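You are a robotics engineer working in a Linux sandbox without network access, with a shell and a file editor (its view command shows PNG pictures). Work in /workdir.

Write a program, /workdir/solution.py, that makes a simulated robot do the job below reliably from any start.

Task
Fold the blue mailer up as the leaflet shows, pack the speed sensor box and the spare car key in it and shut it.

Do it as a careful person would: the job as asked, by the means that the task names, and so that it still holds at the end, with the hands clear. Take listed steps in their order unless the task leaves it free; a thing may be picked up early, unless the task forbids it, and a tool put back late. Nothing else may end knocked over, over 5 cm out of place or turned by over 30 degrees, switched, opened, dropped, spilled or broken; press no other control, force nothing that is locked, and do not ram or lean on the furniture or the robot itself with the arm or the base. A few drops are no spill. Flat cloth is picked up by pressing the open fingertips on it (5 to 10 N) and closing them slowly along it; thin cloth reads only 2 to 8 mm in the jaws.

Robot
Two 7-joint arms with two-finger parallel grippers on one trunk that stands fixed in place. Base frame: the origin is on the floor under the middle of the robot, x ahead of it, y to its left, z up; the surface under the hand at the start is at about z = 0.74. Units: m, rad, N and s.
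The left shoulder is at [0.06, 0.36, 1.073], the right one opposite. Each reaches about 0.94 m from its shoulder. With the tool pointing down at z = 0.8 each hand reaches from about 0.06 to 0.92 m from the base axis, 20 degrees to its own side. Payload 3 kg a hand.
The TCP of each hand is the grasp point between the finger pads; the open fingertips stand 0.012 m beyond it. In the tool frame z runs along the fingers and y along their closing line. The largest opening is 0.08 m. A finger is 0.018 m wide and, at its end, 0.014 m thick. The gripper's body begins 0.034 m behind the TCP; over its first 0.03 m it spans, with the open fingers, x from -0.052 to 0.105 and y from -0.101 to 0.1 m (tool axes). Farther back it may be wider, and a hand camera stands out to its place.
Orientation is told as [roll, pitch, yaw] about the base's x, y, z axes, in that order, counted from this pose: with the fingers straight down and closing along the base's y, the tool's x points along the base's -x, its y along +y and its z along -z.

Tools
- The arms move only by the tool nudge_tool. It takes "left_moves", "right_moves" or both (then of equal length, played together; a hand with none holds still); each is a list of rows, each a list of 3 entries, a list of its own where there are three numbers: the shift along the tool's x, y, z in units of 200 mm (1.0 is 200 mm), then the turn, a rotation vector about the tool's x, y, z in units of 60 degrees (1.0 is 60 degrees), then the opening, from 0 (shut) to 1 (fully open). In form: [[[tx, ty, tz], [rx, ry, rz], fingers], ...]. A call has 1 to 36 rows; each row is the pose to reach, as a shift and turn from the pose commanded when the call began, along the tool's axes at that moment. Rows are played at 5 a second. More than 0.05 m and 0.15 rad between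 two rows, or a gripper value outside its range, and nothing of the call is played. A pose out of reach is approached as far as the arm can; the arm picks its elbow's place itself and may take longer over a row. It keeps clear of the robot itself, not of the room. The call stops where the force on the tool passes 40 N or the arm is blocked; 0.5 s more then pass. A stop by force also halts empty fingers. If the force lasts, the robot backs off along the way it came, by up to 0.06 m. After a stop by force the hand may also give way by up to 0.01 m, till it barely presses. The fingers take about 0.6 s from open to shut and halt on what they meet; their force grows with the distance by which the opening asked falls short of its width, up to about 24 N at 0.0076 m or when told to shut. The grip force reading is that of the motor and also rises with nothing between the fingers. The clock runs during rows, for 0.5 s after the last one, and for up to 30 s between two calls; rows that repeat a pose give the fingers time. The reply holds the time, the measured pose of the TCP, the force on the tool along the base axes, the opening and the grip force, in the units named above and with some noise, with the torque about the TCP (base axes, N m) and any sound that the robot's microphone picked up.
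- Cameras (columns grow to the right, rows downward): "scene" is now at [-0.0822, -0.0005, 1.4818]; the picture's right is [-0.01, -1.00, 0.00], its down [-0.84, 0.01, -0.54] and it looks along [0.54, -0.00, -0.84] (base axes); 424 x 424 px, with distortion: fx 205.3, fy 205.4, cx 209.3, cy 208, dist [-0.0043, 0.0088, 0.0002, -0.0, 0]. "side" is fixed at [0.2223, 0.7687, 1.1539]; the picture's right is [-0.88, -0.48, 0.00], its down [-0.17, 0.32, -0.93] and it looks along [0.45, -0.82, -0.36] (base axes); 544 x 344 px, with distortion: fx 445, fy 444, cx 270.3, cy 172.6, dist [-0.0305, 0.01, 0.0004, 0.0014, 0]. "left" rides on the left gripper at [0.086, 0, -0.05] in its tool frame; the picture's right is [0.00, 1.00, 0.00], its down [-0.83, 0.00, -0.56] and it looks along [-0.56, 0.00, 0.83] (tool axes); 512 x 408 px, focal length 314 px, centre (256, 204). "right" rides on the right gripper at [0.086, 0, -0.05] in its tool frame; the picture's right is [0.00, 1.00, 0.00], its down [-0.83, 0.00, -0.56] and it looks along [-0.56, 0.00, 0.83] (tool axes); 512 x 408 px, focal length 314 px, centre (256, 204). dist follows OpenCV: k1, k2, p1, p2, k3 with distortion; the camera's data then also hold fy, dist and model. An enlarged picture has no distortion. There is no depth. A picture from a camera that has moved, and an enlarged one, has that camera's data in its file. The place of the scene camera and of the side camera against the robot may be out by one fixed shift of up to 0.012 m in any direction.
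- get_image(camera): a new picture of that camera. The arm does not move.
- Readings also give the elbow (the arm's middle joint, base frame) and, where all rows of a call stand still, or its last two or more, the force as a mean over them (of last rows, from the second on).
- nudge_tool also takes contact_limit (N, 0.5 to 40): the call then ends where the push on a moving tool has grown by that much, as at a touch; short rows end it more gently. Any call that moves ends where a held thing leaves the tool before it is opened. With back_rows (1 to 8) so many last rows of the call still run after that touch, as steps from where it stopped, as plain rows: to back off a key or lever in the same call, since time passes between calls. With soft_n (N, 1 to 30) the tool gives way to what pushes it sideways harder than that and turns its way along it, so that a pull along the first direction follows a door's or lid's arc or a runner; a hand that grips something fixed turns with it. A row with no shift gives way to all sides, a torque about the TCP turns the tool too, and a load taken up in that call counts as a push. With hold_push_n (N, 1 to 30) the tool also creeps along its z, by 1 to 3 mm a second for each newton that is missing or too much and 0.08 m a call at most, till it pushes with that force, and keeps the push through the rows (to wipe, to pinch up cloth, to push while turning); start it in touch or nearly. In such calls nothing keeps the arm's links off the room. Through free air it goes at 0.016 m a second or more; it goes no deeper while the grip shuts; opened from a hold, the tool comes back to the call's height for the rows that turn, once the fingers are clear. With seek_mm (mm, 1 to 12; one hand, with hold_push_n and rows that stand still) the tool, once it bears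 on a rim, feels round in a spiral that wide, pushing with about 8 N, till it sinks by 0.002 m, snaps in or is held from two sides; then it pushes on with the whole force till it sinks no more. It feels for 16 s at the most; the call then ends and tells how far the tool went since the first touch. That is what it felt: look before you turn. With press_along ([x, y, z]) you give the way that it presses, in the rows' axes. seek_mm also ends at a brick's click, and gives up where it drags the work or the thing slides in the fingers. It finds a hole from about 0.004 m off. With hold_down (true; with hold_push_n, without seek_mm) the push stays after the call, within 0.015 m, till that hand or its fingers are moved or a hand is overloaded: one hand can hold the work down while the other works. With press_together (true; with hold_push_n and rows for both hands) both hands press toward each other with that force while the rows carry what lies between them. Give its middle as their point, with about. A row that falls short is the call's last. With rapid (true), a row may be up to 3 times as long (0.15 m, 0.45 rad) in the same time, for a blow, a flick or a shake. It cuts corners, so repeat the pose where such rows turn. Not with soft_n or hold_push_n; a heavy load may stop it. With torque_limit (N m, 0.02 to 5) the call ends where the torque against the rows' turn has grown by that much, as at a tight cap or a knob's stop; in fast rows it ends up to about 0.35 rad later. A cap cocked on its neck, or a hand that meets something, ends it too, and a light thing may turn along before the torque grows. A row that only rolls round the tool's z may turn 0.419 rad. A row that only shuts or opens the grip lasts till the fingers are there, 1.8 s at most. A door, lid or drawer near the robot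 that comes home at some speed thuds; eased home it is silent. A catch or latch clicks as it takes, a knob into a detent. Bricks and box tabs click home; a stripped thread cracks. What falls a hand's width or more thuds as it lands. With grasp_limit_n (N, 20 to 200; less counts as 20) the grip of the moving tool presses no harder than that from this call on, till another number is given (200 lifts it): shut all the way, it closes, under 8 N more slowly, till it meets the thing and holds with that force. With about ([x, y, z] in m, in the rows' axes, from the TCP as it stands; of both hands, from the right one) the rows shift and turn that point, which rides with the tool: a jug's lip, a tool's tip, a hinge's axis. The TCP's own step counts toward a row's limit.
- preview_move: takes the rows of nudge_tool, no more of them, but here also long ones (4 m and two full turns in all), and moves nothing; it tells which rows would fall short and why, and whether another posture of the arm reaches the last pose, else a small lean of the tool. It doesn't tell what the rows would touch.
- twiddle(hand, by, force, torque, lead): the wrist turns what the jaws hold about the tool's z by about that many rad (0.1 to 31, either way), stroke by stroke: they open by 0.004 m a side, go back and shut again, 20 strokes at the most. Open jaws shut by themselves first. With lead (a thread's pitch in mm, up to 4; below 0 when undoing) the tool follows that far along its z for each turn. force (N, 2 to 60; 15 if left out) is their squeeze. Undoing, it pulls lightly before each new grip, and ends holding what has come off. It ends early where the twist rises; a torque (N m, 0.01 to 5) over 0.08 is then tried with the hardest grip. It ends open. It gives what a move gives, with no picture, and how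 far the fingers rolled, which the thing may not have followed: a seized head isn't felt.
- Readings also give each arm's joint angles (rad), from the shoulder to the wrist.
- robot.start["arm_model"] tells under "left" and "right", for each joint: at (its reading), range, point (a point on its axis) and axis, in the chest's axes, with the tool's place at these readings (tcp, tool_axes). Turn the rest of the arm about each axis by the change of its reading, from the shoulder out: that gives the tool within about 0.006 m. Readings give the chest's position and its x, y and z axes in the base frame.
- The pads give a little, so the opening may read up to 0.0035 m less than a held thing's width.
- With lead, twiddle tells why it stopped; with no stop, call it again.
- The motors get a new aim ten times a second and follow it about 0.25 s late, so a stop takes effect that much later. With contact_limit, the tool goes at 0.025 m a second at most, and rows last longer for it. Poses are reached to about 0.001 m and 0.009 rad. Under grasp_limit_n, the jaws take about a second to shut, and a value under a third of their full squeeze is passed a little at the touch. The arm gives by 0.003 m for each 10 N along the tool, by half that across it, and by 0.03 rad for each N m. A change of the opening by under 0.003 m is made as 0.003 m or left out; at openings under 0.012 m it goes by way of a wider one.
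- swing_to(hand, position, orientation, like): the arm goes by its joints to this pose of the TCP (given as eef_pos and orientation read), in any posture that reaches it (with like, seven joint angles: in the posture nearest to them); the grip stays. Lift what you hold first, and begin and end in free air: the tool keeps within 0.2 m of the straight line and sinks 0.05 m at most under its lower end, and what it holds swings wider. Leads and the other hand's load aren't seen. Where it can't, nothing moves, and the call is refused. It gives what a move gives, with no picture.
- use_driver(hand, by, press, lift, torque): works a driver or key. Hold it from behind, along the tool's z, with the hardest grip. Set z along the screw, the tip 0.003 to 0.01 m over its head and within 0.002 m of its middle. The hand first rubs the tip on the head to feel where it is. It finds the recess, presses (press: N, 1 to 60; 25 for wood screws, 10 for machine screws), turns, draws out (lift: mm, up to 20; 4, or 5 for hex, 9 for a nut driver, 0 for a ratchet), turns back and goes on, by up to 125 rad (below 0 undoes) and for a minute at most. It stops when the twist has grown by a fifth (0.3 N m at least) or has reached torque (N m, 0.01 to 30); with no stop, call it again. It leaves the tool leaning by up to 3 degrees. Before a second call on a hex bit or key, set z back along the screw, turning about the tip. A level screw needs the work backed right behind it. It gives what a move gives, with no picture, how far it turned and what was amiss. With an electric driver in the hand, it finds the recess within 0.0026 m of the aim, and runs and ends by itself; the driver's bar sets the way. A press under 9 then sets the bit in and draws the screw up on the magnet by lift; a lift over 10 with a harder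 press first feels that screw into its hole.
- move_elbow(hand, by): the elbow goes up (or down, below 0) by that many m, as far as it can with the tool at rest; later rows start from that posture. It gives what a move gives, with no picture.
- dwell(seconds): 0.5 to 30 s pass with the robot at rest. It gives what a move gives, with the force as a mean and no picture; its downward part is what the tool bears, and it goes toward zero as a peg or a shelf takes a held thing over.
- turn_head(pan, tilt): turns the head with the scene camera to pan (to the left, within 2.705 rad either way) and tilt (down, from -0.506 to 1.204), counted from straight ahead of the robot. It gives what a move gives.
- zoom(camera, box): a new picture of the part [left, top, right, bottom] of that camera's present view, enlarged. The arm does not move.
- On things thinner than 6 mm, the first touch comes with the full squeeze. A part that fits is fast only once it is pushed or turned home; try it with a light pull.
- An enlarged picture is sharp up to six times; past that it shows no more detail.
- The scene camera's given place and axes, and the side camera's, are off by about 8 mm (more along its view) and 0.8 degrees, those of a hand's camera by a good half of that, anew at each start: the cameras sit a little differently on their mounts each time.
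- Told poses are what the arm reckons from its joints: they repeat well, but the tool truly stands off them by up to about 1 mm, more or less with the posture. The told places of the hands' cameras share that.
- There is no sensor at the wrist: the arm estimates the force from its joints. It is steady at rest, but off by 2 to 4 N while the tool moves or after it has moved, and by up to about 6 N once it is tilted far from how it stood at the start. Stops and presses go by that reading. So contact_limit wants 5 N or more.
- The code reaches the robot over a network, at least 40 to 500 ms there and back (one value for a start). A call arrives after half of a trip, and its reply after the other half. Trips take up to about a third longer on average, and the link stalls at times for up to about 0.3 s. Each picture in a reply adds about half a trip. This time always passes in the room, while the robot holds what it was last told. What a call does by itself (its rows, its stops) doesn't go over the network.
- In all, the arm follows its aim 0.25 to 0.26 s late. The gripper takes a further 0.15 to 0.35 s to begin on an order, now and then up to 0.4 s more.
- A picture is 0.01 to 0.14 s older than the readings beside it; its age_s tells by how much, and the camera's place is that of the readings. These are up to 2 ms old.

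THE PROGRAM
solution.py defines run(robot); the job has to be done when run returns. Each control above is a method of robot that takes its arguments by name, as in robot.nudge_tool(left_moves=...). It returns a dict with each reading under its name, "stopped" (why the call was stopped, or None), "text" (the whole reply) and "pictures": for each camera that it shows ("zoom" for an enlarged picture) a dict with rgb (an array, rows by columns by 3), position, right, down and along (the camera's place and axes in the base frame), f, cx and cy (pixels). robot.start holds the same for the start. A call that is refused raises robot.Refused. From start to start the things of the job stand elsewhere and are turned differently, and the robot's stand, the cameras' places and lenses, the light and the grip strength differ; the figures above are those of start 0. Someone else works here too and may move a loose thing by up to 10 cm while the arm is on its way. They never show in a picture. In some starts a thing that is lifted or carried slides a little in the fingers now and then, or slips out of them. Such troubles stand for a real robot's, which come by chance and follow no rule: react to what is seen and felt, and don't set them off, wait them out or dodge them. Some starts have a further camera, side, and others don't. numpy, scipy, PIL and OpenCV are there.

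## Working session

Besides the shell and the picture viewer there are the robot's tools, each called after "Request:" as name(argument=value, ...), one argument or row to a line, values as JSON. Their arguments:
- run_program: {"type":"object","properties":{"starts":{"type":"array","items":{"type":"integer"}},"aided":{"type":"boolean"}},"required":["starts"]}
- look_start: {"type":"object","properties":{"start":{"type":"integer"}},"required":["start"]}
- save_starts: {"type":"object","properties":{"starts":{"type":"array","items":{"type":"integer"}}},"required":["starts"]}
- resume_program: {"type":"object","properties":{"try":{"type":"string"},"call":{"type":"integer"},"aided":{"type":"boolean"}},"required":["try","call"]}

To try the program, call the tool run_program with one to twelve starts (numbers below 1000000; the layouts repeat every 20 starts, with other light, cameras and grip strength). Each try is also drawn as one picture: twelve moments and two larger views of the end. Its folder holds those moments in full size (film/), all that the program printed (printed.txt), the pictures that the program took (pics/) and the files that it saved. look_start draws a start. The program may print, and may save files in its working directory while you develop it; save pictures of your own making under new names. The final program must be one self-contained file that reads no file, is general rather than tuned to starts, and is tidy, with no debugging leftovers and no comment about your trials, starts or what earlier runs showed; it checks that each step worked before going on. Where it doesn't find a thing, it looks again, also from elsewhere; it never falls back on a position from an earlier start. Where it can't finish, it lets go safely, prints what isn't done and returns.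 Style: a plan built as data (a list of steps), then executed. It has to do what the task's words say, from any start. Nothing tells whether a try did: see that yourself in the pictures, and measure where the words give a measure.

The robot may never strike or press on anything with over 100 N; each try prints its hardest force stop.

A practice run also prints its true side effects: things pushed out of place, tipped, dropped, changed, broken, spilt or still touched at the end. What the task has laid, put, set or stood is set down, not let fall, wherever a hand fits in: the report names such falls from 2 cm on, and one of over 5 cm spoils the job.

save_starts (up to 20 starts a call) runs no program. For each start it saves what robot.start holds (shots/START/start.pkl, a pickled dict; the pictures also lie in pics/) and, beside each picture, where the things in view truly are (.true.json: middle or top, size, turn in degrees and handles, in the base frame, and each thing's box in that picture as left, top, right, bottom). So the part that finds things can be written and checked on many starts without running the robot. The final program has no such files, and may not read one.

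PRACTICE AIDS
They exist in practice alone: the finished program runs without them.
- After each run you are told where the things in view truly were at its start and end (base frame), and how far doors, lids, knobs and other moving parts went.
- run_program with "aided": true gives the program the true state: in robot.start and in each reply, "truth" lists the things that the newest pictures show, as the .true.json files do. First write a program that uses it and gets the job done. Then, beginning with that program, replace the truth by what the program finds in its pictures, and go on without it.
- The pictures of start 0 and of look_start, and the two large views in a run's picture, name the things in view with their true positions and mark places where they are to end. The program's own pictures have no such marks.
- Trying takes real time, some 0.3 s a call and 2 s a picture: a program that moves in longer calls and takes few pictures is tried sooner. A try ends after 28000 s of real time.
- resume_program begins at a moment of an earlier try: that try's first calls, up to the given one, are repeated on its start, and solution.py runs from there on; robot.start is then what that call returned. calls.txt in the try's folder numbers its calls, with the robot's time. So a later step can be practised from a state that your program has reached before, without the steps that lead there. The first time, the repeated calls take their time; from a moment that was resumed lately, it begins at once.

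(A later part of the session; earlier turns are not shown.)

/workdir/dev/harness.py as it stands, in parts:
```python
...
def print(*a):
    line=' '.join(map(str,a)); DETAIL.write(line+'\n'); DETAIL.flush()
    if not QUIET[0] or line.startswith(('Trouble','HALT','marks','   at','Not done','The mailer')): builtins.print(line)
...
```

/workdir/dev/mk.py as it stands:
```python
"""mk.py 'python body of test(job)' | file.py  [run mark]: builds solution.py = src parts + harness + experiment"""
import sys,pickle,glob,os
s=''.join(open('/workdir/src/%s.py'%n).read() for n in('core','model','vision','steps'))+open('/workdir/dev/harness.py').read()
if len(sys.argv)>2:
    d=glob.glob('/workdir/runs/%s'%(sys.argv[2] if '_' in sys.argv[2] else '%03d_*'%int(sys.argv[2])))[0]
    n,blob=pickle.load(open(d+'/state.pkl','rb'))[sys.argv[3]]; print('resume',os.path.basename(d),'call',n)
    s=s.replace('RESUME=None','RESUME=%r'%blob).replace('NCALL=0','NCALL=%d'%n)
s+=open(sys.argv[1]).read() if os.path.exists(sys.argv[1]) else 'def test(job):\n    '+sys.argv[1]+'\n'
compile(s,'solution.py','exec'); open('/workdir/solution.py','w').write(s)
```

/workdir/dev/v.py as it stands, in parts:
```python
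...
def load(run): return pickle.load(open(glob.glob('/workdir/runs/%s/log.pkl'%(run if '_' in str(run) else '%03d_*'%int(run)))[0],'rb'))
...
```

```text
truly, at the end (base frame, m): blue mailer middle [0.595, 0.002, 0.741], turned -86.0 degrees; speed sensor box middle [0.624, -0.012, 0.753], turned 94.0 degrees; blue mailer inside top [0.599, 0.002, 0.743], turned -86.0 degrees; spare car key middle [0.57, -0.002, 0.751], turned -86.0 degrees; blue mailer left wall top middle [0.589, 0.087, 0.803], turned to 81.0 degrees (shut 90.0, open 0.0); blue mailer right wall top middle [0.601, -0.083, 0.803], turned to 81.4 degrees (shut 90.0, open 0.0); blue mailer left front ear middle [0.56, 0.084, 0.771], turned to 89.5 degrees (shut 90.0, open 0.0); blue mailer left outer wall middle [0.589, 0.09, 0.772], turned to 89.6 degrees (shut 90.0, open 0.0); blue mailer right front ear middle [0.572, -0.085, 0.771], turned to 89.5 degrees (shut 90.0, open 0.0); blue mailer left inner wall middle [0.589, 0.083, 0.774], turned to 98.3 degrees (shut 90.0, open 0.0); blue mailer right outer wall middle [0.601, -0.087, 0.772], turned to 89.6 degrees (shut 90.0, open 0.0); blue mailer left lid wing middle [0.591, 0.078, 0.778], turned to 92.7 degrees (shut 90.0, open 0.0); blue mailer left back ear middle [0.617, 0.089, 0.77], turned to 89.5 degrees (shut 90.0, open 0.0); blue mailer right inner wall middle [0.601, -0.079, 0.774], turned to 97.9 degrees (shut 90.0, open 0.0); blue mailer right lid wing middle [0.602, -0.074, 0.778], turned to 93.4 degrees (shut 90.0, open 0.0); blue mailer right back ear middle [0.63, -0.081, 0.77], turned to 89.5 degrees (shut 90.0, open 0.0)
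truly, parts that move: blue mailer left lid wing turns from 90 (shut) to 0 (open) degrees: 0 at the start, -0.9 to 161.3 on the way, 92.7 at the end; blue mailer left back ear turns from 90 (shut) to 0 (open) degrees: 0 at the start, -36.1 to 148.6 on the way, 89.5 at the end; blue mailer lid turns from 90 (shut) to 0 (open) degrees: -0 at the start, -3.9 to 91.5 on the way, 91.5 at the end; blue mailer left wall top turns from 90 (shut) to 0 (open) degrees: -0 at the start, -0 to 98.2 on the way, 81 at the end; blue mailer left outer wall turns from 90 (shut) to 0 (open) degrees: -0 at the start, -0 to 89.9 on the way, 89.6 at the end; blue mailer back wall turns from 90 (shut) to 0 (open) degrees: -0 at the start, -0.3 to 150.5 on the way, 91.2 at the end; blue mailer left inner wall turns from 90 (shut) to 0 (open) degrees: -0 at the start, -0 to 107.2 on the way, 98.3 at the end; blue mailer tuck flap turns from 90 (shut) to 0 (open) degrees: -0 at the start, -0 to 104.2 on the way, 88.1 at the end
Trouble at 'fold up the front wall': left hand out of reach, approached as far as the arm can: row 1 (row 1: joint 6 at its end (1 is at the shoulder); short by 0.013 m and 0.0 rad)
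Trouble at 'fold up the front wall': left hand out of reach, approached as far as the arm can: row 1 (row 1: joint 6 at its end (1 is at the shoulder); short by 0.011 m and 0.0 rad)
Trouble at 'fold up the front wall': left hand out of reach, approached as far as the arm can: row 2 (row 2: joint 6 at its end (1 is at the shoulder); short by 0.007 m and 0.0 rad)
Trouble at 'fold over and lock the left wall': the left outer stands at 0 degrees
The mailer is folded, packed and shut.

start 203: the program ran to its end; ended at 757 s after 325 calls; force stops 0; side effects: speed sensor box was let fall 3 cm into its place; picture: runs/087_start203/film.png
truly, at the start (base frame, m): blue mailer middle [0.593, 0.055, 0.741], turned -91.0 degrees; speed sensor box middle [0.495, 0.365, 0.75], turned 70.0 degrees; blue mailer inside top [0.597, 0.055, 0.743], turned -91.0 degrees; spare car key middle [0.528, -0.232, 0.748], turned -64.0 degrees; blue mailer right inner wall middle [0.591, -0.131, 0.741], turned to -0.0 degrees (shut 90.0, open 0.0); blue mailer right wall top middle [0.591, -0.098, 0.741], turned to -0.0 degrees (shut 90.0, open 0.0); blue mailer right outer wall middle [0.592, -0.064, 0.741], turned to -0.0 degrees (shut 90.0, open 0.0); blue mailer right front ear middle [0.511, -0.052, 0.741], turned to -0.0 degrees (shut 90.0, open 0.0); blue mailer right back ear middle [0.672, -0.053, 0.741], turned to 0.0 degrees (shut 90.0, open 0.0); blue mailer left inner wall middle [0.594, 0.241, 0.741], turned to -0.0 degrees (shut 90.0, open 0.0); blue mailer left wall top middle [0.594, 0.208, 0.741], turned to -0.0 degrees (shut 90.0, open 0.0); blue mailer right lid wing middle [0.754, -0.046, 0.741], turned to 0.0 degrees (shut 90.0, open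 0.0); blue mailer left outer wall middle [0.594, 0.174, 0.741], turned to -0.0 degrees (shut 90.0, open 0.0); blue mailer front wall middle [0.511, 0.056, 0.741], turned to 0.0 degrees (shut 90.0, open 0.0); blue mailer left front ear middle [0.513, 0.163, 0.741], turned to -0.0 degrees (shut 90.0, open 0.0); blue mailer back wall middle [0.675, 0.054, 0.741], turned to -0.0 degrees (shut 90.0, open 0.0)
truly, at the end (base frame, m): blue mailer middle [0.602, 0.004, 0.741], turned -89.0 degrees; speed sensor box middle [0.63, -0.008, 0.753], turned 90.0 degrees; blue mailer inside top [0.606, 0.004, 0.743], turned -89.0 degrees; spare car key middle [0.575, 0.002, 0.751], turned -90.0 degrees; blue mailer left wall top middle [0.6, 0.089, 0.803], turned to 81.6 degrees (shut 90.0, open 0.0); blue mailer right wall top middle [0.603, -0.081, 0.803], turned to 81.9 degrees (shut 90.0, open 0.0); blue mailer left front ear middle [0.571, 0.088, 0.771], turned to 89.4 degrees (shut 90.0, open 0.0); blue mailer left outer wall middle [0.6, 0.092, 0.772], turned to 89.6 degrees (shut 90.0, open 0.0); blue mailer right front ear middle [0.574, -0.082, 0.771], turned to 89.4 degrees (shut 90.0, open 0.0); blue mailer left inner wall middle [0.6, 0.085, 0.774], turned to 97.7 degrees (shut 90.0, open 0.0); blue mailer right outer wall middle [0.603, -0.085, 0.772], turned to 89.6 degrees (shut 90.0, open 0.0); blue mailer left lid wing middle [0.601, 0.08, 0.778], turned to 92.9 degrees (shut 90.0, open 0.0); blue mailer right inner wall middle [0.603, -0.078, 0.774], turned to 97.3 degrees (shut 90.0, open 0.0); blue mailer left back ear middle [0.628, 0.089, 0.77], turned to 89.5 degrees (shut 90.0, open 0.0); blue mailer right lid wing middle [0.604, -0.071, 0.778], turned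 to 94.9 degrees (shut 90.0, open 0.0); blue mailer right back ear middle [0.631, -0.081, 0.77], turned to 89.5 degrees (shut 90.0, open 0.0)
truly, parts that move: blue mailer right inner wall turns from 90 (shut) to 0 (open) degrees: -0 at the start, -0 to 107.1 on the way, 97.3 at the end; blue mailer right wall top turns from 90 (shut) to 0 (open) degrees: -0 at the start, -0.3 to 96.3 on the way, 81.9 at the end; blue mailer right outer wall turns from 90 (shut) to 0 (open) degrees: -0 at the start, -0 to 89.9 on the way, 89.6 at the end; blue mailer right front ear turns from 90 (shut) to 0 (open) degrees: -0 at the start, -1.9 to 160.6 on the way, 89.4 at the end; blue mailer right back ear turns from 90 (shut) to 0 (open) degrees: 0 at the start, -35.7 to 149.3 on the way, 89.5 at the end; blue mailer left inner wall turns from 90 (shut) to 0 (open) degrees: -0 at the start, -0 to 107.8 on the way, 97.7 at the end; blue mailer left wall top turns from 90 (shut) to 0 (open) degrees: -0 at the start, -0 to 98.2 on the way, 81.6 at the end; blue mailer right lid wing turns from 90 (shut) to 0 (open) degrees: 0 at the start, -1.4 to 163.5 on the way, 94.9 at the end
The mailer is folded, packed and shut.

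start 204: the program ran to its end; ended at 739 s after 333 calls; force stops 0; side effects: speed sensor box was let fall 3 cm into its place; picture: runs/087_start204/film.png
truly, at the start (base frame, m): blue mailer middle [0.632, -0.071, 0.741], turned -115.0 degrees; speed sensor box middle [0.601, 0.309, 0.75], turned 49.0 degrees; blue mailer inside top [0.635, -0.073, 0.743], turned -115.0 degrees; spare car key middle [0.645, -0.322, 0.748], turned -160.0 degrees; blue mailer right inner wall middle [0.554, -0.24, 0.741], turned to -0.0 degrees (shut 90.0, open 0.0); blue mailer right wall top middle [0.568, -0.21, 0.741], turned to -0.0 degrees (shut 90.0, open 0.0); blue mailer right outer wall middle [0.582, -0.179, 0.741], turned to -0.0 degrees (shut 90.0, open 0.0); blue mailer right back ear middle [0.66, -0.202, 0.741], turned to 0.0 degrees (shut 90.0, open 0.0); blue mailer right front ear middle [0.514, -0.135, 0.741], turned to -0.0 degrees (shut 90.0, open 0.0); blue mailer left front ear middle [0.604, 0.06, 0.741], turned to -0.0 degrees (shut 90.0, open 0.0); blue mailer right lid wing middle [0.738, -0.229, 0.741], turned to 0.0 degrees (shut 90.0, open 0.0); blue mailer left inner wall middle [0.709, 0.098, 0.741], turned to -0.0 degrees (shut 90.0, open 0.0); blue mailer left wall top middle [0.696, 0.068, 0.741], turned to -0.0 degrees (shut 90.0, open 0.0); blue mailer back wall middle [0.706, -0.105, 0.741], turned to -0.0 degrees (shut 90.0, open 0.0); blue mailer front wall middle [0.558, -0.037, 0.741], turned to 0.0 degrees (shut 90.0, open 0.0); blue mailer left outer wall middle [0.682, 0.037, 0.741], turned to -0.0 degrees (shut 90.0, open 0.0)
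truly, at the end (base frame, m): blue mailer middle [0.605, 0.001, 0.741], turned -89.0 degrees; speed sensor box middle [0.631, -0.007, 0.753], turned -90.0 degrees; blue mailer inside top [0.609, 0.001, 0.743], turned -89.0 degrees; spare car key middle [0.576, 0.0, 0.751], turned -90.0 degrees; blue mailer left wall top middle [0.603, 0.086, 0.803], turned to 83.1 degrees (shut 90.0, open 0.0); blue mailer right wall top middle [0.606, -0.085, 0.803], turned to 81.6 degrees (shut 90.0, open 0.0); blue mailer left outer wall middle [0.603, 0.089, 0.772], turned to 89.6 degrees (shut 90.0, open 0.0); blue mailer right outer wall middle [0.606, -0.088, 0.772], turned to 89.6 degrees (shut 90.0, open 0.0); blue mailer left front ear middle [0.574, 0.085, 0.771], turned to 89.4 degrees (shut 90.0, open 0.0); blue mailer right front ear middle [0.577, -0.085, 0.771], turned to 89.5 degrees (shut 90.0, open 0.0); blue mailer left inner wall middle [0.603, 0.082, 0.774], turned to 96.2 degrees (shut 90.0, open 0.0); blue mailer right inner wall middle [0.606, -0.081, 0.774], turned to 97.6 degrees (shut 90.0, open 0.0); blue mailer left lid wing middle [0.605, 0.077, 0.778], turned to 92.6 degrees (shut 90.0, open 0.0); blue mailer left back ear middle [0.631, 0.086, 0.77], turned to 89.5 degrees (shut 90.0, open 0.0); blue mailer right lid wing middle [0.608, -0.075, 0.778], turned to 93.7 degrees (shut 90.0, open 0.0); blue mailer right back ear middle [0.635, -0.084, 0.77], turned to 89.5 degrees (shut 90.0, open 0.0)
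truly, parts that move: blue mailer right inner wall turns from 90 (shut) to 0 (open) degrees: -0 at the start, -0 to 101 on the way, 97.6 at the end; blue mailer right wall top turns from 90 (shut) to 0 (open) degrees: -0 at the start, -0.3 to 97.6 on the way, 81.6 at the end; blue mailer right outer wall turns from 90 (shut) to 0 (open) degrees: -0 at the start, -0.2 to 90 on the way, 89.6 at the end; blue mailer right back ear turns from 90 (shut) to 0 (open) degrees: 0 at the start, -34.1 to 151 on the way, 89.5 at the end; blue mailer right front ear turns from 90 (shut) to 0 (open) degrees: -0 at the start, -0.4 to 160.6 on the way, 89.5 at the end; blue mailer left front ear turns from 90 (shut) to 0 (open) degrees: -0 at the start, -0.4 to 159.9 on the way, 89.4 at the end; blue mailer right lid wing turns from 90 (shut) to 0 (open) degrees: 0 at the start, -1.2 to 162.4 on the way, 93.7 at the end; blue mailer left inner wall turns from 90 (shut) to 0 (open) degrees: -0 at the start, -0 to 106.9 on the way, 96.2 at the end
The mailer is folded, packed and shut.

start 205: the program ran to its end; ended at 739 s after 329 calls; force stops 0; side effects: speed sensor box was let fall 3 cm into its place; picture: runs/087_start205/film.png
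truly, at the start (base frame, m): blue mailer middle [0.57, -0.122, 0.741], turned -150.0 degrees; speed sensor box middle [0.568, 0.211, 0.75], turned -163.0 degrees; blue mailer inside top [0.572, -0.125, 0.743], turned -150.0 degrees; spare car key middle [0.549, -0.449, 0.748], turned 28.0 degrees; blue mailer right back ear middle [0.517, -0.245, 0.741], turned to 0.0 degrees (shut 90.0, open 0.0); blue mailer right wall top middle [0.437, -0.198, 0.741], turned to -0.0 degrees (shut 90.0, open 0.0); blue mailer right inner wall middle [0.409, -0.214, 0.741], turned to -0.0 degrees (shut 90.0, open 0.0); blue mailer right lid wing middle [0.565, -0.312, 0.741], turned to 0.0 degrees (shut 90.0, open 0.0); blue mailer right outer wall middle [0.467, -0.181, 0.741], turned to -0.0 degrees (shut 90.0, open 0.0); blue mailer front wall middle [0.529, -0.051, 0.741], turned to 0.0 degrees (shut 90.0, open 0.0); blue mailer left front ear middle [0.623, 0.002, 0.741], turned to -0.0 degrees (shut 90.0, open 0.0); blue mailer back wall middle [0.611, -0.193, 0.741], turned to -0.0 degrees (shut 90.0, open 0.0); blue mailer right front ear middle [0.437, -0.106, 0.741], turned to -0.0 degrees (shut 90.0, open 0.0); blue mailer lid middle [0.651, -0.263, 0.741], turned to -0.0 degrees (shut 90.0, open 0.0); blue mailer tuck flap middle [0.689, -0.329, 0.741], turned to -0.0 degrees (shut 90.0, open 0.0); blue mailer left outer wall middle [0.673, -0.063, 0.741], turned to -0.0 degrees (shut 90.0, open 0.0)
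truly, at the end (base frame, m): blue mailer middle [0.597, 0.002, 0.741], turned -88.0 degrees; speed sensor box middle [0.625, -0.004, 0.753], turned 92.0 degrees; blue mailer inside top [0.601, 0.002, 0.743], turned -88.0 degrees; spare car key middle [0.57, 0.002, 0.751], turned 91.0 degrees; blue mailer left wall top middle [0.594, 0.087, 0.803], turned to 82.5 degrees (shut 90.0, open 0.0); blue mailer right wall top middle [0.599, -0.083, 0.803], turned to 80.9 degrees (shut 90.0, open 0.0); blue mailer left front ear middle [0.565, 0.086, 0.771], turned to 89.4 degrees (shut 90.0, open 0.0); blue mailer left outer wall middle [0.594, 0.09, 0.772], turned to 89.6 degrees (shut 90.0, open 0.0); blue mailer right front ear middle [0.569, -0.084, 0.771], turned to 89.5 degrees (shut 90.0, open 0.0); blue mailer right outer wall middle [0.599, -0.087, 0.772], turned to 89.6 degrees (shut 90.0, open 0.0); blue mailer left inner wall middle [0.594, 0.083, 0.774], turned to 96.8 degrees (shut 90.0, open 0.0); blue mailer left lid wing middle [0.596, 0.078, 0.778], turned to 93.2 degrees (shut 90.0, open 0.0); blue mailer right inner wall middle [0.599, -0.08, 0.774], turned to 98.4 degrees (shut 90.0, open 0.0); blue mailer left back ear middle [0.623, 0.088, 0.77], turned to 89.5 degrees (shut 90.0, open 0.0); blue mailer right lid wing middle [0.6, -0.073, 0.778], turned to 95.2 degrees (shut 90.0, open 0.0); blue mailer right back ear middle [0.627, -0.083, 0.77], turned to 89.5 degrees (shut 90.0, open 0.0)
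truly, parts that move: blue mailer right back ear turns from 90 (shut) to 0 (open) degrees: 0 at the start, -37.1 to 150.6 on the way, 89.5 at the end; blue mailer right wall top turns from 90 (shut) to 0 (open) degrees: -0 at the start, -0.3 to 97.7 on the way, 80.9 at the end; blue mailer right inner wall turns from 90 (shut) to 0 (open) degrees: -0 at the start, -0 to 108.5 on the way, 98.4 at the end; blue mailer right lid wing turns from 90 (shut) to 0 (open) degrees: 0 at the start, -1.5 to 162.7 on the way, 95.2 at the end; blue mailer right outer wall turns from 90 (shut) to 0 (open) degrees: -0 at the start, -0.1 to 90.4 on the way, 89.6 at the end; blue mailer front wall turns from 90 (shut) to 0 (open) degrees: 0 at the start, -2.5 to 135.2 on the way, 89.3 at the end; blue mailer left front ear turns from 90 (shut) to 0 (open) degrees: -0 at the start, -1.7 to 161.8 on the way, 89.4 at the end; blue mailer back wall turns from 90 (shut) to 0 (open) degrees: -0 at the start, -0.5 to 150.8 on the way, 91.2 at the end
The mailer is folded, packed and shut.

start 206: the program ran to its end; ended at 754 s after 354 calls; force stops 0; side effects: none; picture: runs/087_start206/film.png
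truly, at the start (base frame, m): blue mailer middle [0.596, -0.039, 0.741], turned -82.0 degrees; speed sensor box middle [0.565, 0.234, 0.75], turned -18.0 degrees; blue mailer inside top [0.6, -0.038, 0.743], turned -82.0 degrees; spare car key middle [0.574, -0.302, 0.748], turned 105.0 degrees; blue mailer right inner wall middle [0.622, -0.223, 0.741], turned to -0.0 degrees (shut 90.0, open 0.0); blue mailer right wall top middle [0.617, -0.19, 0.741], turned to -0.0 degrees (shut 90.0, open 0.0); blue mailer right front ear middle [0.531, -0.156, 0.741], turned to -0.0 degrees (shut 90.0, open 0.0); blue mailer right outer wall middle [0.612, -0.156, 0.741], turned to -0.0 degrees (shut 90.0, open 0.0); blue mailer left inner wall middle [0.569, 0.145, 0.741], turned to -0.0 degrees (shut 90.0, open 0.0); blue mailer left wall top middle [0.574, 0.113, 0.741], turned to -0.0 degrees (shut 90.0, open 0.0); blue mailer left front ear middle [0.501, 0.056, 0.741], turned to -0.0 degrees (shut 90.0, open 0.0); blue mailer left outer wall middle [0.579, 0.079, 0.741], turned to -0.0 degrees (shut 90.0, open 0.0); blue mailer right back ear middle [0.691, -0.134, 0.741], turned to 0.0 degrees (shut 90.0, open 0.0); blue mailer left back ear middle [0.66, 0.079, 0.741], turned to 0.0 degrees (shut 90.0, open 0.0); blue mailer front wall middle [0.515, -0.05, 0.741], turned to 0.0 degrees (shut 90.0, open 0.0); blue mailer right lid wing middle [0.771, -0.114, 0.741], turned to 0.0 degrees (shut 90.0, open 0.0)
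truly, at the end (base frame, m): blue mailer middle [0.6, 0.001, 0.741], turned -89.0 degrees; speed sensor box middle [0.629, -0.004, 0.753], turned -89.0 degrees; blue mailer inside top [0.604, 0.001, 0.743], turned -89.0 degrees; spare car key middle [0.575, 0.0, 0.751], turned 91.0 degrees; blue mailer left wall top middle [0.598, 0.086, 0.803], turned to 81.0 degrees (shut 90.0, open 0.0); blue mailer right wall top middle [0.602, -0.084, 0.803], turned to 81.7 degrees (shut 90.0, open 0.0); blue mailer left front ear middle [0.569, 0.085, 0.771], turned to 89.5 degrees (shut 90.0, open 0.0); blue mailer right front ear middle [0.573, -0.085, 0.771], turned to 89.4 degrees (shut 90.0, open 0.0); blue mailer left outer wall middle [0.598, 0.089, 0.772], turned to 89.6 degrees (shut 90.0, open 0.0); blue mailer right outer wall middle [0.602, -0.088, 0.772], turned to 89.6 degrees (shut 90.0, open 0.0); blue mailer left inner wall middle [0.598, 0.082, 0.774], turned to 98.2 degrees (shut 90.0, open 0.0); blue mailer right inner wall middle [0.602, -0.081, 0.774], turned to 97.5 degrees (shut 90.0, open 0.0); blue mailer left lid wing middle [0.6, 0.077, 0.778], turned to 93.0 degrees (shut 90.0, open 0.0); blue mailer right lid wing middle [0.603, -0.074, 0.778], turned to 95.3 degrees (shut 90.0, open 0.0); blue mailer left back ear middle [0.626, 0.087, 0.77], turned to 89.5 degrees (shut 90.0, open 0.0); blue mailer right back ear middle [0.63, -0.084, 0.77], turned to 89.5 degrees (shut 90.0, open 0.0)
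truly, parts that move: blue mailer right inner wall turns from 90 (shut) to 0 (open) degrees: -0 at the start, -0 to 107.3 on the way, 97.5 at the end; blue mailer right wall top turns from 90 (shut) to 0 (open) degrees: -0 at the start, -0.3 to 97.2 on the way, 81.7 at the end; blue mailer right front ear turns from 90 (shut) to 0 (open) degrees: -0 at the start, -2 to 159.8 on the way, 89.4 at the end; blue mailer right outer wall turns from 90 (shut) to 0 (open) degrees: -0 at the start, -0.1 to 89.9 on the way, 89.6 at the end; blue mailer left inner wall turns from 90 (shut) to 0 (open) degrees: -0 at the start, -0 to 108.1 on the way, 98.2 at the end; blue mailer left wall top turns from 90 (shut) to 0 (open) degrees: -0 at the start, -0 to 98.8 on the way, 81 at the end; blue mailer left front ear turns from 90 (shut) to 0 (open) degrees: -0 at the start, -2 to 159.5 on the way, 89.5 at the end; blue mailer left outer wall turns from 90 (shut) to 0 (open) degrees: -0 at the start, -0 to 90.1 on the way, 89.6 at the end
Trouble at 'pack the spare car key': the spare car key slides in the fingers
The mailer is folded, packed and shut.

start 207: the program ran to its end; ended at 1109 s after 449 calls; force stops 0; side effects: speed sensor box was let fall 3 cm into its place; picture: runs/087_start207/film.png
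truly, at the start (base frame, m): blue mailer middle [0.559, -0.097, 0.741], turned -70.0 degrees; speed sensor box middle [0.635, 0.24, 0.75], turned -145.0 degrees; blue mailer inside top [0.563, -0.096, 0.743], turned -70.0 degrees; spare car key middle [0.553, -0.336, 0.748], turned -49.0 degrees; blue mailer right inner wall middle [0.622, -0.272, 0.741], turned to -0.0 degrees (shut 90.0, open 0.0); blue mailer left lid wing middle [0.679, 0.051, 0.741], turned to 0.0 degrees (shut 90.0, open 0.0); blue mailer right front ear middle [0.52, -0.225, 0.741], turned to -0.0 degrees (shut 90.0, open 0.0); blue mailer right wall top middle [0.611, -0.241, 0.741], turned to -0.0 degrees (shut 90.0, open 0.0); blue mailer left back ear middle [0.599, 0.031, 0.741], turned to 0.0 degrees (shut 90.0, open 0.0); blue mailer right outer wall middle [0.599, -0.209, 0.741], turned to -0.0 degrees (shut 90.0, open 0.0); blue mailer left inner wall middle [0.496, 0.078, 0.741], turned to -0.0 degrees (shut 90.0, open 0.0); blue mailer left wall top middle [0.508, 0.047, 0.741], turned to -0.0 degrees (shut 90.0, open 0.0); blue mailer lid middle [0.712, -0.042, 0.741], turned to -0.0 degrees (shut 90.0, open 0.0); blue mailer tuck flap middle [0.784, -0.016, 0.741], turned to -0.0 degrees (shut 90.0, open 0.0); blue mailer left outer wall middle [0.519, 0.015, 0.741], turned to -0.0 degrees (shut 90.0, open 0.0); blue mailer back wall middle [0.637, -0.069, 0.741], turned to -0.0 degrees (shut 90.0, open 0.0)
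truly, at the end (base frame, m): blue mailer middle [0.602, 0.001, 0.741], turned -89.0 degrees; speed sensor box middle [0.629, -0.014, 0.753], turned 90.0 degrees; blue mailer inside top [0.606, 0.001, 0.743], turned -89.0 degrees; spare car key middle [0.573, 0.002, 0.751], turned 90.0 degrees; blue mailer left wall top middle [0.601, 0.086, 0.803], turned to 81.4 degrees (shut 90.0, open 0.0); blue mailer right wall top middle [0.603, -0.084, 0.803], turned to 82.3 degrees (shut 90.0, open 0.0); blue mailer left front ear middle [0.572, 0.086, 0.771], turned to 89.5 degrees (shut 90.0, open 0.0); blue mailer right front ear middle [0.574, -0.084, 0.771], turned to 89.5 degrees (shut 90.0, open 0.0); blue mailer left outer wall middle [0.601, 0.09, 0.772], turned to 89.6 degrees (shut 90.0, open 0.0); blue mailer right outer wall middle [0.603, -0.087, 0.772], turned to 89.6 degrees (shut 90.0, open 0.0); blue mailer left lid wing middle [0.601, 0.077, 0.786], turned to 93.4 degrees (shut 90.0, open 0.0); blue mailer left inner wall middle [0.601, 0.083, 0.774], turned to 97.8 degrees (shut 90.0, open 0.0); blue mailer right lid wing middle [0.603, -0.074, 0.786], turned to 95.3 degrees (shut 90.0, open 0.0); blue mailer right inner wall middle [0.603, -0.08, 0.774], turned to 96.9 degrees (shut 90.0, open 0.0); blue mailer left back ear middle [0.63, 0.087, 0.771], turned to 89.5 degrees (shut 90.0, open 0.0); blue mailer right back ear middle [0.632, -0.084, 0.771], turned to 89.5 degrees (shut 90.0, open 0.0)
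truly, parts that move: blue mailer right inner wall turns from 90 (shut) to 0 (open) degrees: -0 at the start, -0 to 101.1 on the way, 96.9 at the end; blue mailer left lid wing turns from 90 (shut) to 0 (open) degrees: 0 at the start, -1.2 to 161.1 on the way, 93.4 at the end; blue mailer right front ear turns from 90 (shut) to 0 (open) degrees: -0 at the start, -0.8 to 159.6 on the way, 89.5 at the end; blue mailer right wall top turns from 90 (shut) to 0 (open) degrees: -0 at the start, -0.3 to 98.7 on the way, 82.3 at the end; blue mailer left back ear turns from 90 (shut) to 0 (open) degrees: 0 at the start, -35.8 to 151.6 on the way, 89.5 at the end; blue mailer right outer wall turns from 90 (shut) to 0 (open) degrees: -0 at the start, -0.2 to 90.2 on the way, 89.6 at the end; blue mailer left inner wall turns from 90 (shut) to 0 (open) degrees: -0 at the start, -0 to 108.6 on the way, 97.8 at the end; blue mailer left wall top turns from 90 (shut) to 0 (open) degrees: -0 at the start, -0 to 98.5 on the way, 81.4 at the end
Trouble at 'fold over and lock the left wall': the left outer stands at 0 degrees
Trouble at 'shut the lid and tuck the flap in': the lid stands at 84 degrees
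Trouble at 'shut the lid and tuck the flap in': the lid stands at 84 degrees
Trouble at 'shut the lid and tuck the flap in': the lid stands at 84 degrees
Trouble at 'shut the lid and tuck the flap in': the lid stands at 84 degrees
Not done: shut the lid and tuck the flap in

start 208: the program ran to its end; ended at 749 s after 323 calls; force stops 0; side effects: none; picture: runs/087_start208/film.png
truly, at the start (base frame, m): blue mailer middle [0.616, -0.066, 0.741], turned -111.0 degrees; speed sensor box middle [0.544, 0.201, 0.75], turned -94.0 degrees; blue mailer inside top [0.619, -0.068, 0.743], turned -111.0 degrees; spare car key middle [0.558, -0.342, 0.748], turned -62.0 degrees; blue mailer right inner wall middle [0.55, -0.24, 0.741], turned to -0.0 degrees (shut 90.0, open 0.0); blue mailer right wall top middle [0.562, -0.209, 0.741], turned to -0.0 degrees (shut 90.0, open 0.0); blue mailer right back ear middle [0.653, -0.195, 0.741], turned to 0.0 degrees (shut 90.0, open 0.0); blue mailer right outer wall middle [0.574, -0.178, 0.741], turned to -0.0 degrees (shut 90.0, open 0.0); blue mailer right lid wing middle [0.733, -0.217, 0.741], turned to 0.0 degrees (shut 90.0, open 0.0); blue mailer right front ear middle [0.502, -0.139, 0.741], turned to -0.0 degrees (shut 90.0, open 0.0); blue mailer back wall middle [0.693, -0.095, 0.741], turned to -0.0 degrees (shut 90.0, open 0.0); blue mailer lid middle [0.768, -0.124, 0.741], turned to -0.0 degrees (shut 90.0, open 0.0); blue mailer left front ear middle [0.578, 0.063, 0.741], turned to -0.0 degrees (shut 90.0, open 0.0); blue mailer front wall middle [0.539, -0.038, 0.741], turned to 0.0 degrees (shut 90.0, open 0.0); blue mailer left inner wall middle [0.681, 0.108, 0.741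], turned to -0.0 degrees (shut 90.0, open 0.0); blue mailer left wall top middle [0.67, 0.077, 0.741], turned to -0.0 degrees (shut 90.0, open 0.0)
truly, at the end (base frame, m): blue mailer middle [0.606, -0.002, 0.741], turned -93.0 degrees; speed sensor box middle [0.634, -0.008, 0.753], turned -93.0 degrees; blue mailer inside top [0.61, -0.003, 0.743], turned -93.0 degrees; spare car key middle [0.581, -0.001, 0.751], turned -93.0 degrees; blue mailer right wall top middle [0.601, -0.087, 0.803], turned to 85.0 degrees (shut 90.0, open 0.0); blue mailer left wall top middle [0.611, 0.083, 0.803], turned to 80.4 degrees (shut 90.0, open 0.0); blue mailer right outer wall middle [0.601, -0.091, 0.772], turned to 89.6 degrees (shut 90.0, open 0.0); blue mailer right front ear middle [0.572, -0.086, 0.771], turned to 89.4 degrees (shut 90.0, open 0.0); blue mailer left front ear middle [0.581, 0.084, 0.771], turned to 89.5 degrees (shut 90.0, open 0.0); blue mailer left outer wall middle [0.611, 0.086, 0.772], turned to 89.6 degrees (shut 90.0, open 0.0); blue mailer right inner wall middle [0.601, -0.084, 0.773], turned to 94.3 degrees (shut 90.0, open 0.0); blue mailer right back ear middle [0.629, -0.089, 0.77], turned to 89.5 degrees (shut 90.0, open 0.0); blue mailer right lid wing middle [0.603, -0.078, 0.778], turned to 94.3 degrees (shut 90.0, open 0.0); blue mailer left inner wall middle [0.61, 0.079, 0.774], turned to 98.8 degrees (shut 90.0, open 0.0); blue mailer left lid wing middle [0.611, 0.074, 0.778], turned to 91.9 degrees (shut 90.0, open 0.0); blue mailer left back ear middle [0.639, 0.081, 0.77], turned to 89.5 degrees (shut 90.0, open 0.0)
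truly, parts that move: blue mailer right inner wall turns from 90 (shut) to 0 (open) degrees: -0 at the start, -0 to 95.2 on the way, 94.3 at the end; blue mailer right wall top turns from 90 (shut) to 0 (open) degrees: -0 at the start, -0.3 to 98 on the way, 85 at the end; blue mailer right back ear turns from 90 (shut) to 0 (open) degrees: 0 at the start, -31.8 to 152 on the way, 89.5 at the end; blue mailer right outer wall turns from 90 (shut) to 0 (open) degrees: -0 at the start, -0.1 to 90.1 on the way, 89.6 at the end; blue mailer right lid wing turns from 90 (shut) to 0 (open) degrees: 0 at the start, -1.5 to 161.9 on the way, 94.3 at the end; blue mailer right front ear turns from 90 (shut) to 0 (open) degrees: -0 at the start, -3.2 to 162.6 on the way, 89.4 at the end; blue mailer back wall turns from 90 (shut) to 0 (open) degrees: -0 at the start, -0.2 to 149.3 on the way, 91.2 at the end; blue mailer lid turns from 90 (shut) to 0 (open) degrees: -0 at the start, -4.6 to 91.5 on the way, 91.5 at the end
The mailer is folded, packed and shut.

start 209: the program ran to its end; ended at 785 s after 333 calls; force stops 0; side effects: speed sensor box was let fall 3 cm into its place; picture: runs/087_start209/film.png
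truly, at the start (base frame, m): blue mailer middle [0.644, -0.092, 0.741], turned 101.0 degrees; speed sensor box middle [0.713, 0.174, 0.75], turned -17.0 degrees; blue mailer inside top [0.64, -0.093, 0.743], turned 101.0 degrees; spare car key middle [0.68, -0.361, 0.748], turned -32.0 degrees; blue mailer left lid wing middle [0.503, -0.22, 0.741], turned to 0.0 degrees (shut 90.0, open 0.0); blue mailer left back ear middle [0.585, -0.213, 0.741], turned to 0.0 degrees (shut 90.0, open 0.0); blue mailer lid middle [0.484, -0.123, 0.741], turned to -0.0 degrees (shut 90.0, open 0.0); blue mailer tuck flap middle [0.409, -0.137, 0.741], turned to -0.0 degrees (shut 90.0, open 0.0); blue mailer back wall middle [0.563, -0.108, 0.741], turned to -0.0 degrees (shut 90.0, open 0.0); blue mailer left outer wall middle [0.666, -0.209, 0.741], turned to -0.0 degrees (shut 90.0, open 0.0); blue mailer left wall top middle [0.673, -0.242, 0.741], turned to -0.0 degrees (shut 90.0, open 0.0); blue mailer left inner wall middle [0.679, -0.275, 0.741], turned to -0.0 degrees (shut 90.0, open 0.0); blue mailer right inner wall middle [0.609, 0.09, 0.741], turned to -0.0 degrees (shut 90.0, open 0.0); blue mailer right lid wing middle [0.466, -0.025, 0.741], turned to 0.0 degrees (shut 90.0, open 0.0); blue mailer right wall top middle [0.615, 0.058, 0.741], turned to -0.0 degrees (shut 90.0, open 0.0); blue mailer right outer wall middle [0.622, 0.025, 0.741], turned to -0.0 degrees (shut 90.0, open 0.0)
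truly, at the end (base frame, m): blue mailer middle [0.604, 0.001, 0.741], turned -89.0 degrees; speed sensor box middle [0.632, -0.009, 0.753], turned -90.0 degrees; blue mailer inside top [0.608, 0.001, 0.743], turned -89.0 degrees; spare car key middle [0.579, 0.0, 0.751], turned 90.0 degrees; blue mailer left wall top middle [0.603, 0.086, 0.803], turned to 86.1 degrees (shut 90.0, open 0.0); blue mailer right wall top middle [0.605, -0.084, 0.803], turned to 79.9 degrees (shut 90.0, open 0.0); blue mailer left outer wall middle [0.603, 0.089, 0.772], turned to 89.6 degrees (shut 90.0, open 0.0); blue mailer left front ear middle [0.573, 0.085, 0.771], turned to 89.4 degrees (shut 90.0, open 0.0); blue mailer right outer wall middle [0.605, -0.088, 0.772], turned to 89.6 degrees (shut 90.0, open 0.0); blue mailer right front ear middle [0.576, -0.085, 0.771], turned to 89.5 degrees (shut 90.0, open 0.0); blue mailer left inner wall middle [0.603, 0.082, 0.773], turned to 93.2 degrees (shut 90.0, open 0.0); blue mailer right inner wall middle [0.605, -0.081, 0.774], turned to 99.3 degrees (shut 90.0, open 0.0); blue mailer left lid wing middle [0.604, 0.077, 0.778], turned to 91.6 degrees (shut 90.0, open 0.0); blue mailer left back ear middle [0.631, 0.086, 0.77], turned to 89.5 degrees (shut 90.0, open 0.0); blue mailer right lid wing middle [0.607, -0.074, 0.778], turned to 95.2 degrees (shut 90.0, open 0.0); blue mailer right back ear middle [0.634, -0.084, 0.77], turned to 89.5 degrees (shut 90.0, open 0.0)
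truly, parts that move: blue mailer left lid wing turns from 90 (shut) to 0 (open) degrees: 0 at the start, -1.2 to 158.5 on the way, 91.6 at the end; blue mailer left back ear turns from 90 (shut) to 0 (open) degrees: 0 at the start, -33.3 to 151 on the way, 89.5 at the end; blue mailer lid turns from 90 (shut) to 0 (open) degrees: -0 at the start, -4.2 to 91.5 on the way, 91.5 at the end; blue mailer tuck flap turns from 90 (shut) to 0 (open) degrees: -0 at the start, -0 to 107 on the way, 88.1 at the end; blue mailer back wall turns from 90 (shut) to 0 (open) degrees: -0 at the start, -0.4 to 149.8 on the way, 91.2 at the end; blue mailer left outer wall turns from 90 (shut) to 0 (open) degrees: -0 at the start, -0 to 90.3 on the way, 89.6 at the end; blue mailer left wall top turns from 90 (shut) to 0 (open) degrees: -0 at the start, -0 to 98.5 on the way, 86.1 at the end; blue mailer left inner wall turns from 90 (shut) to 0 (open) degrees: -0 at the start, -0 to 106 on the way, 93.2 at the end
The mailer is folded, packed and shut.
```

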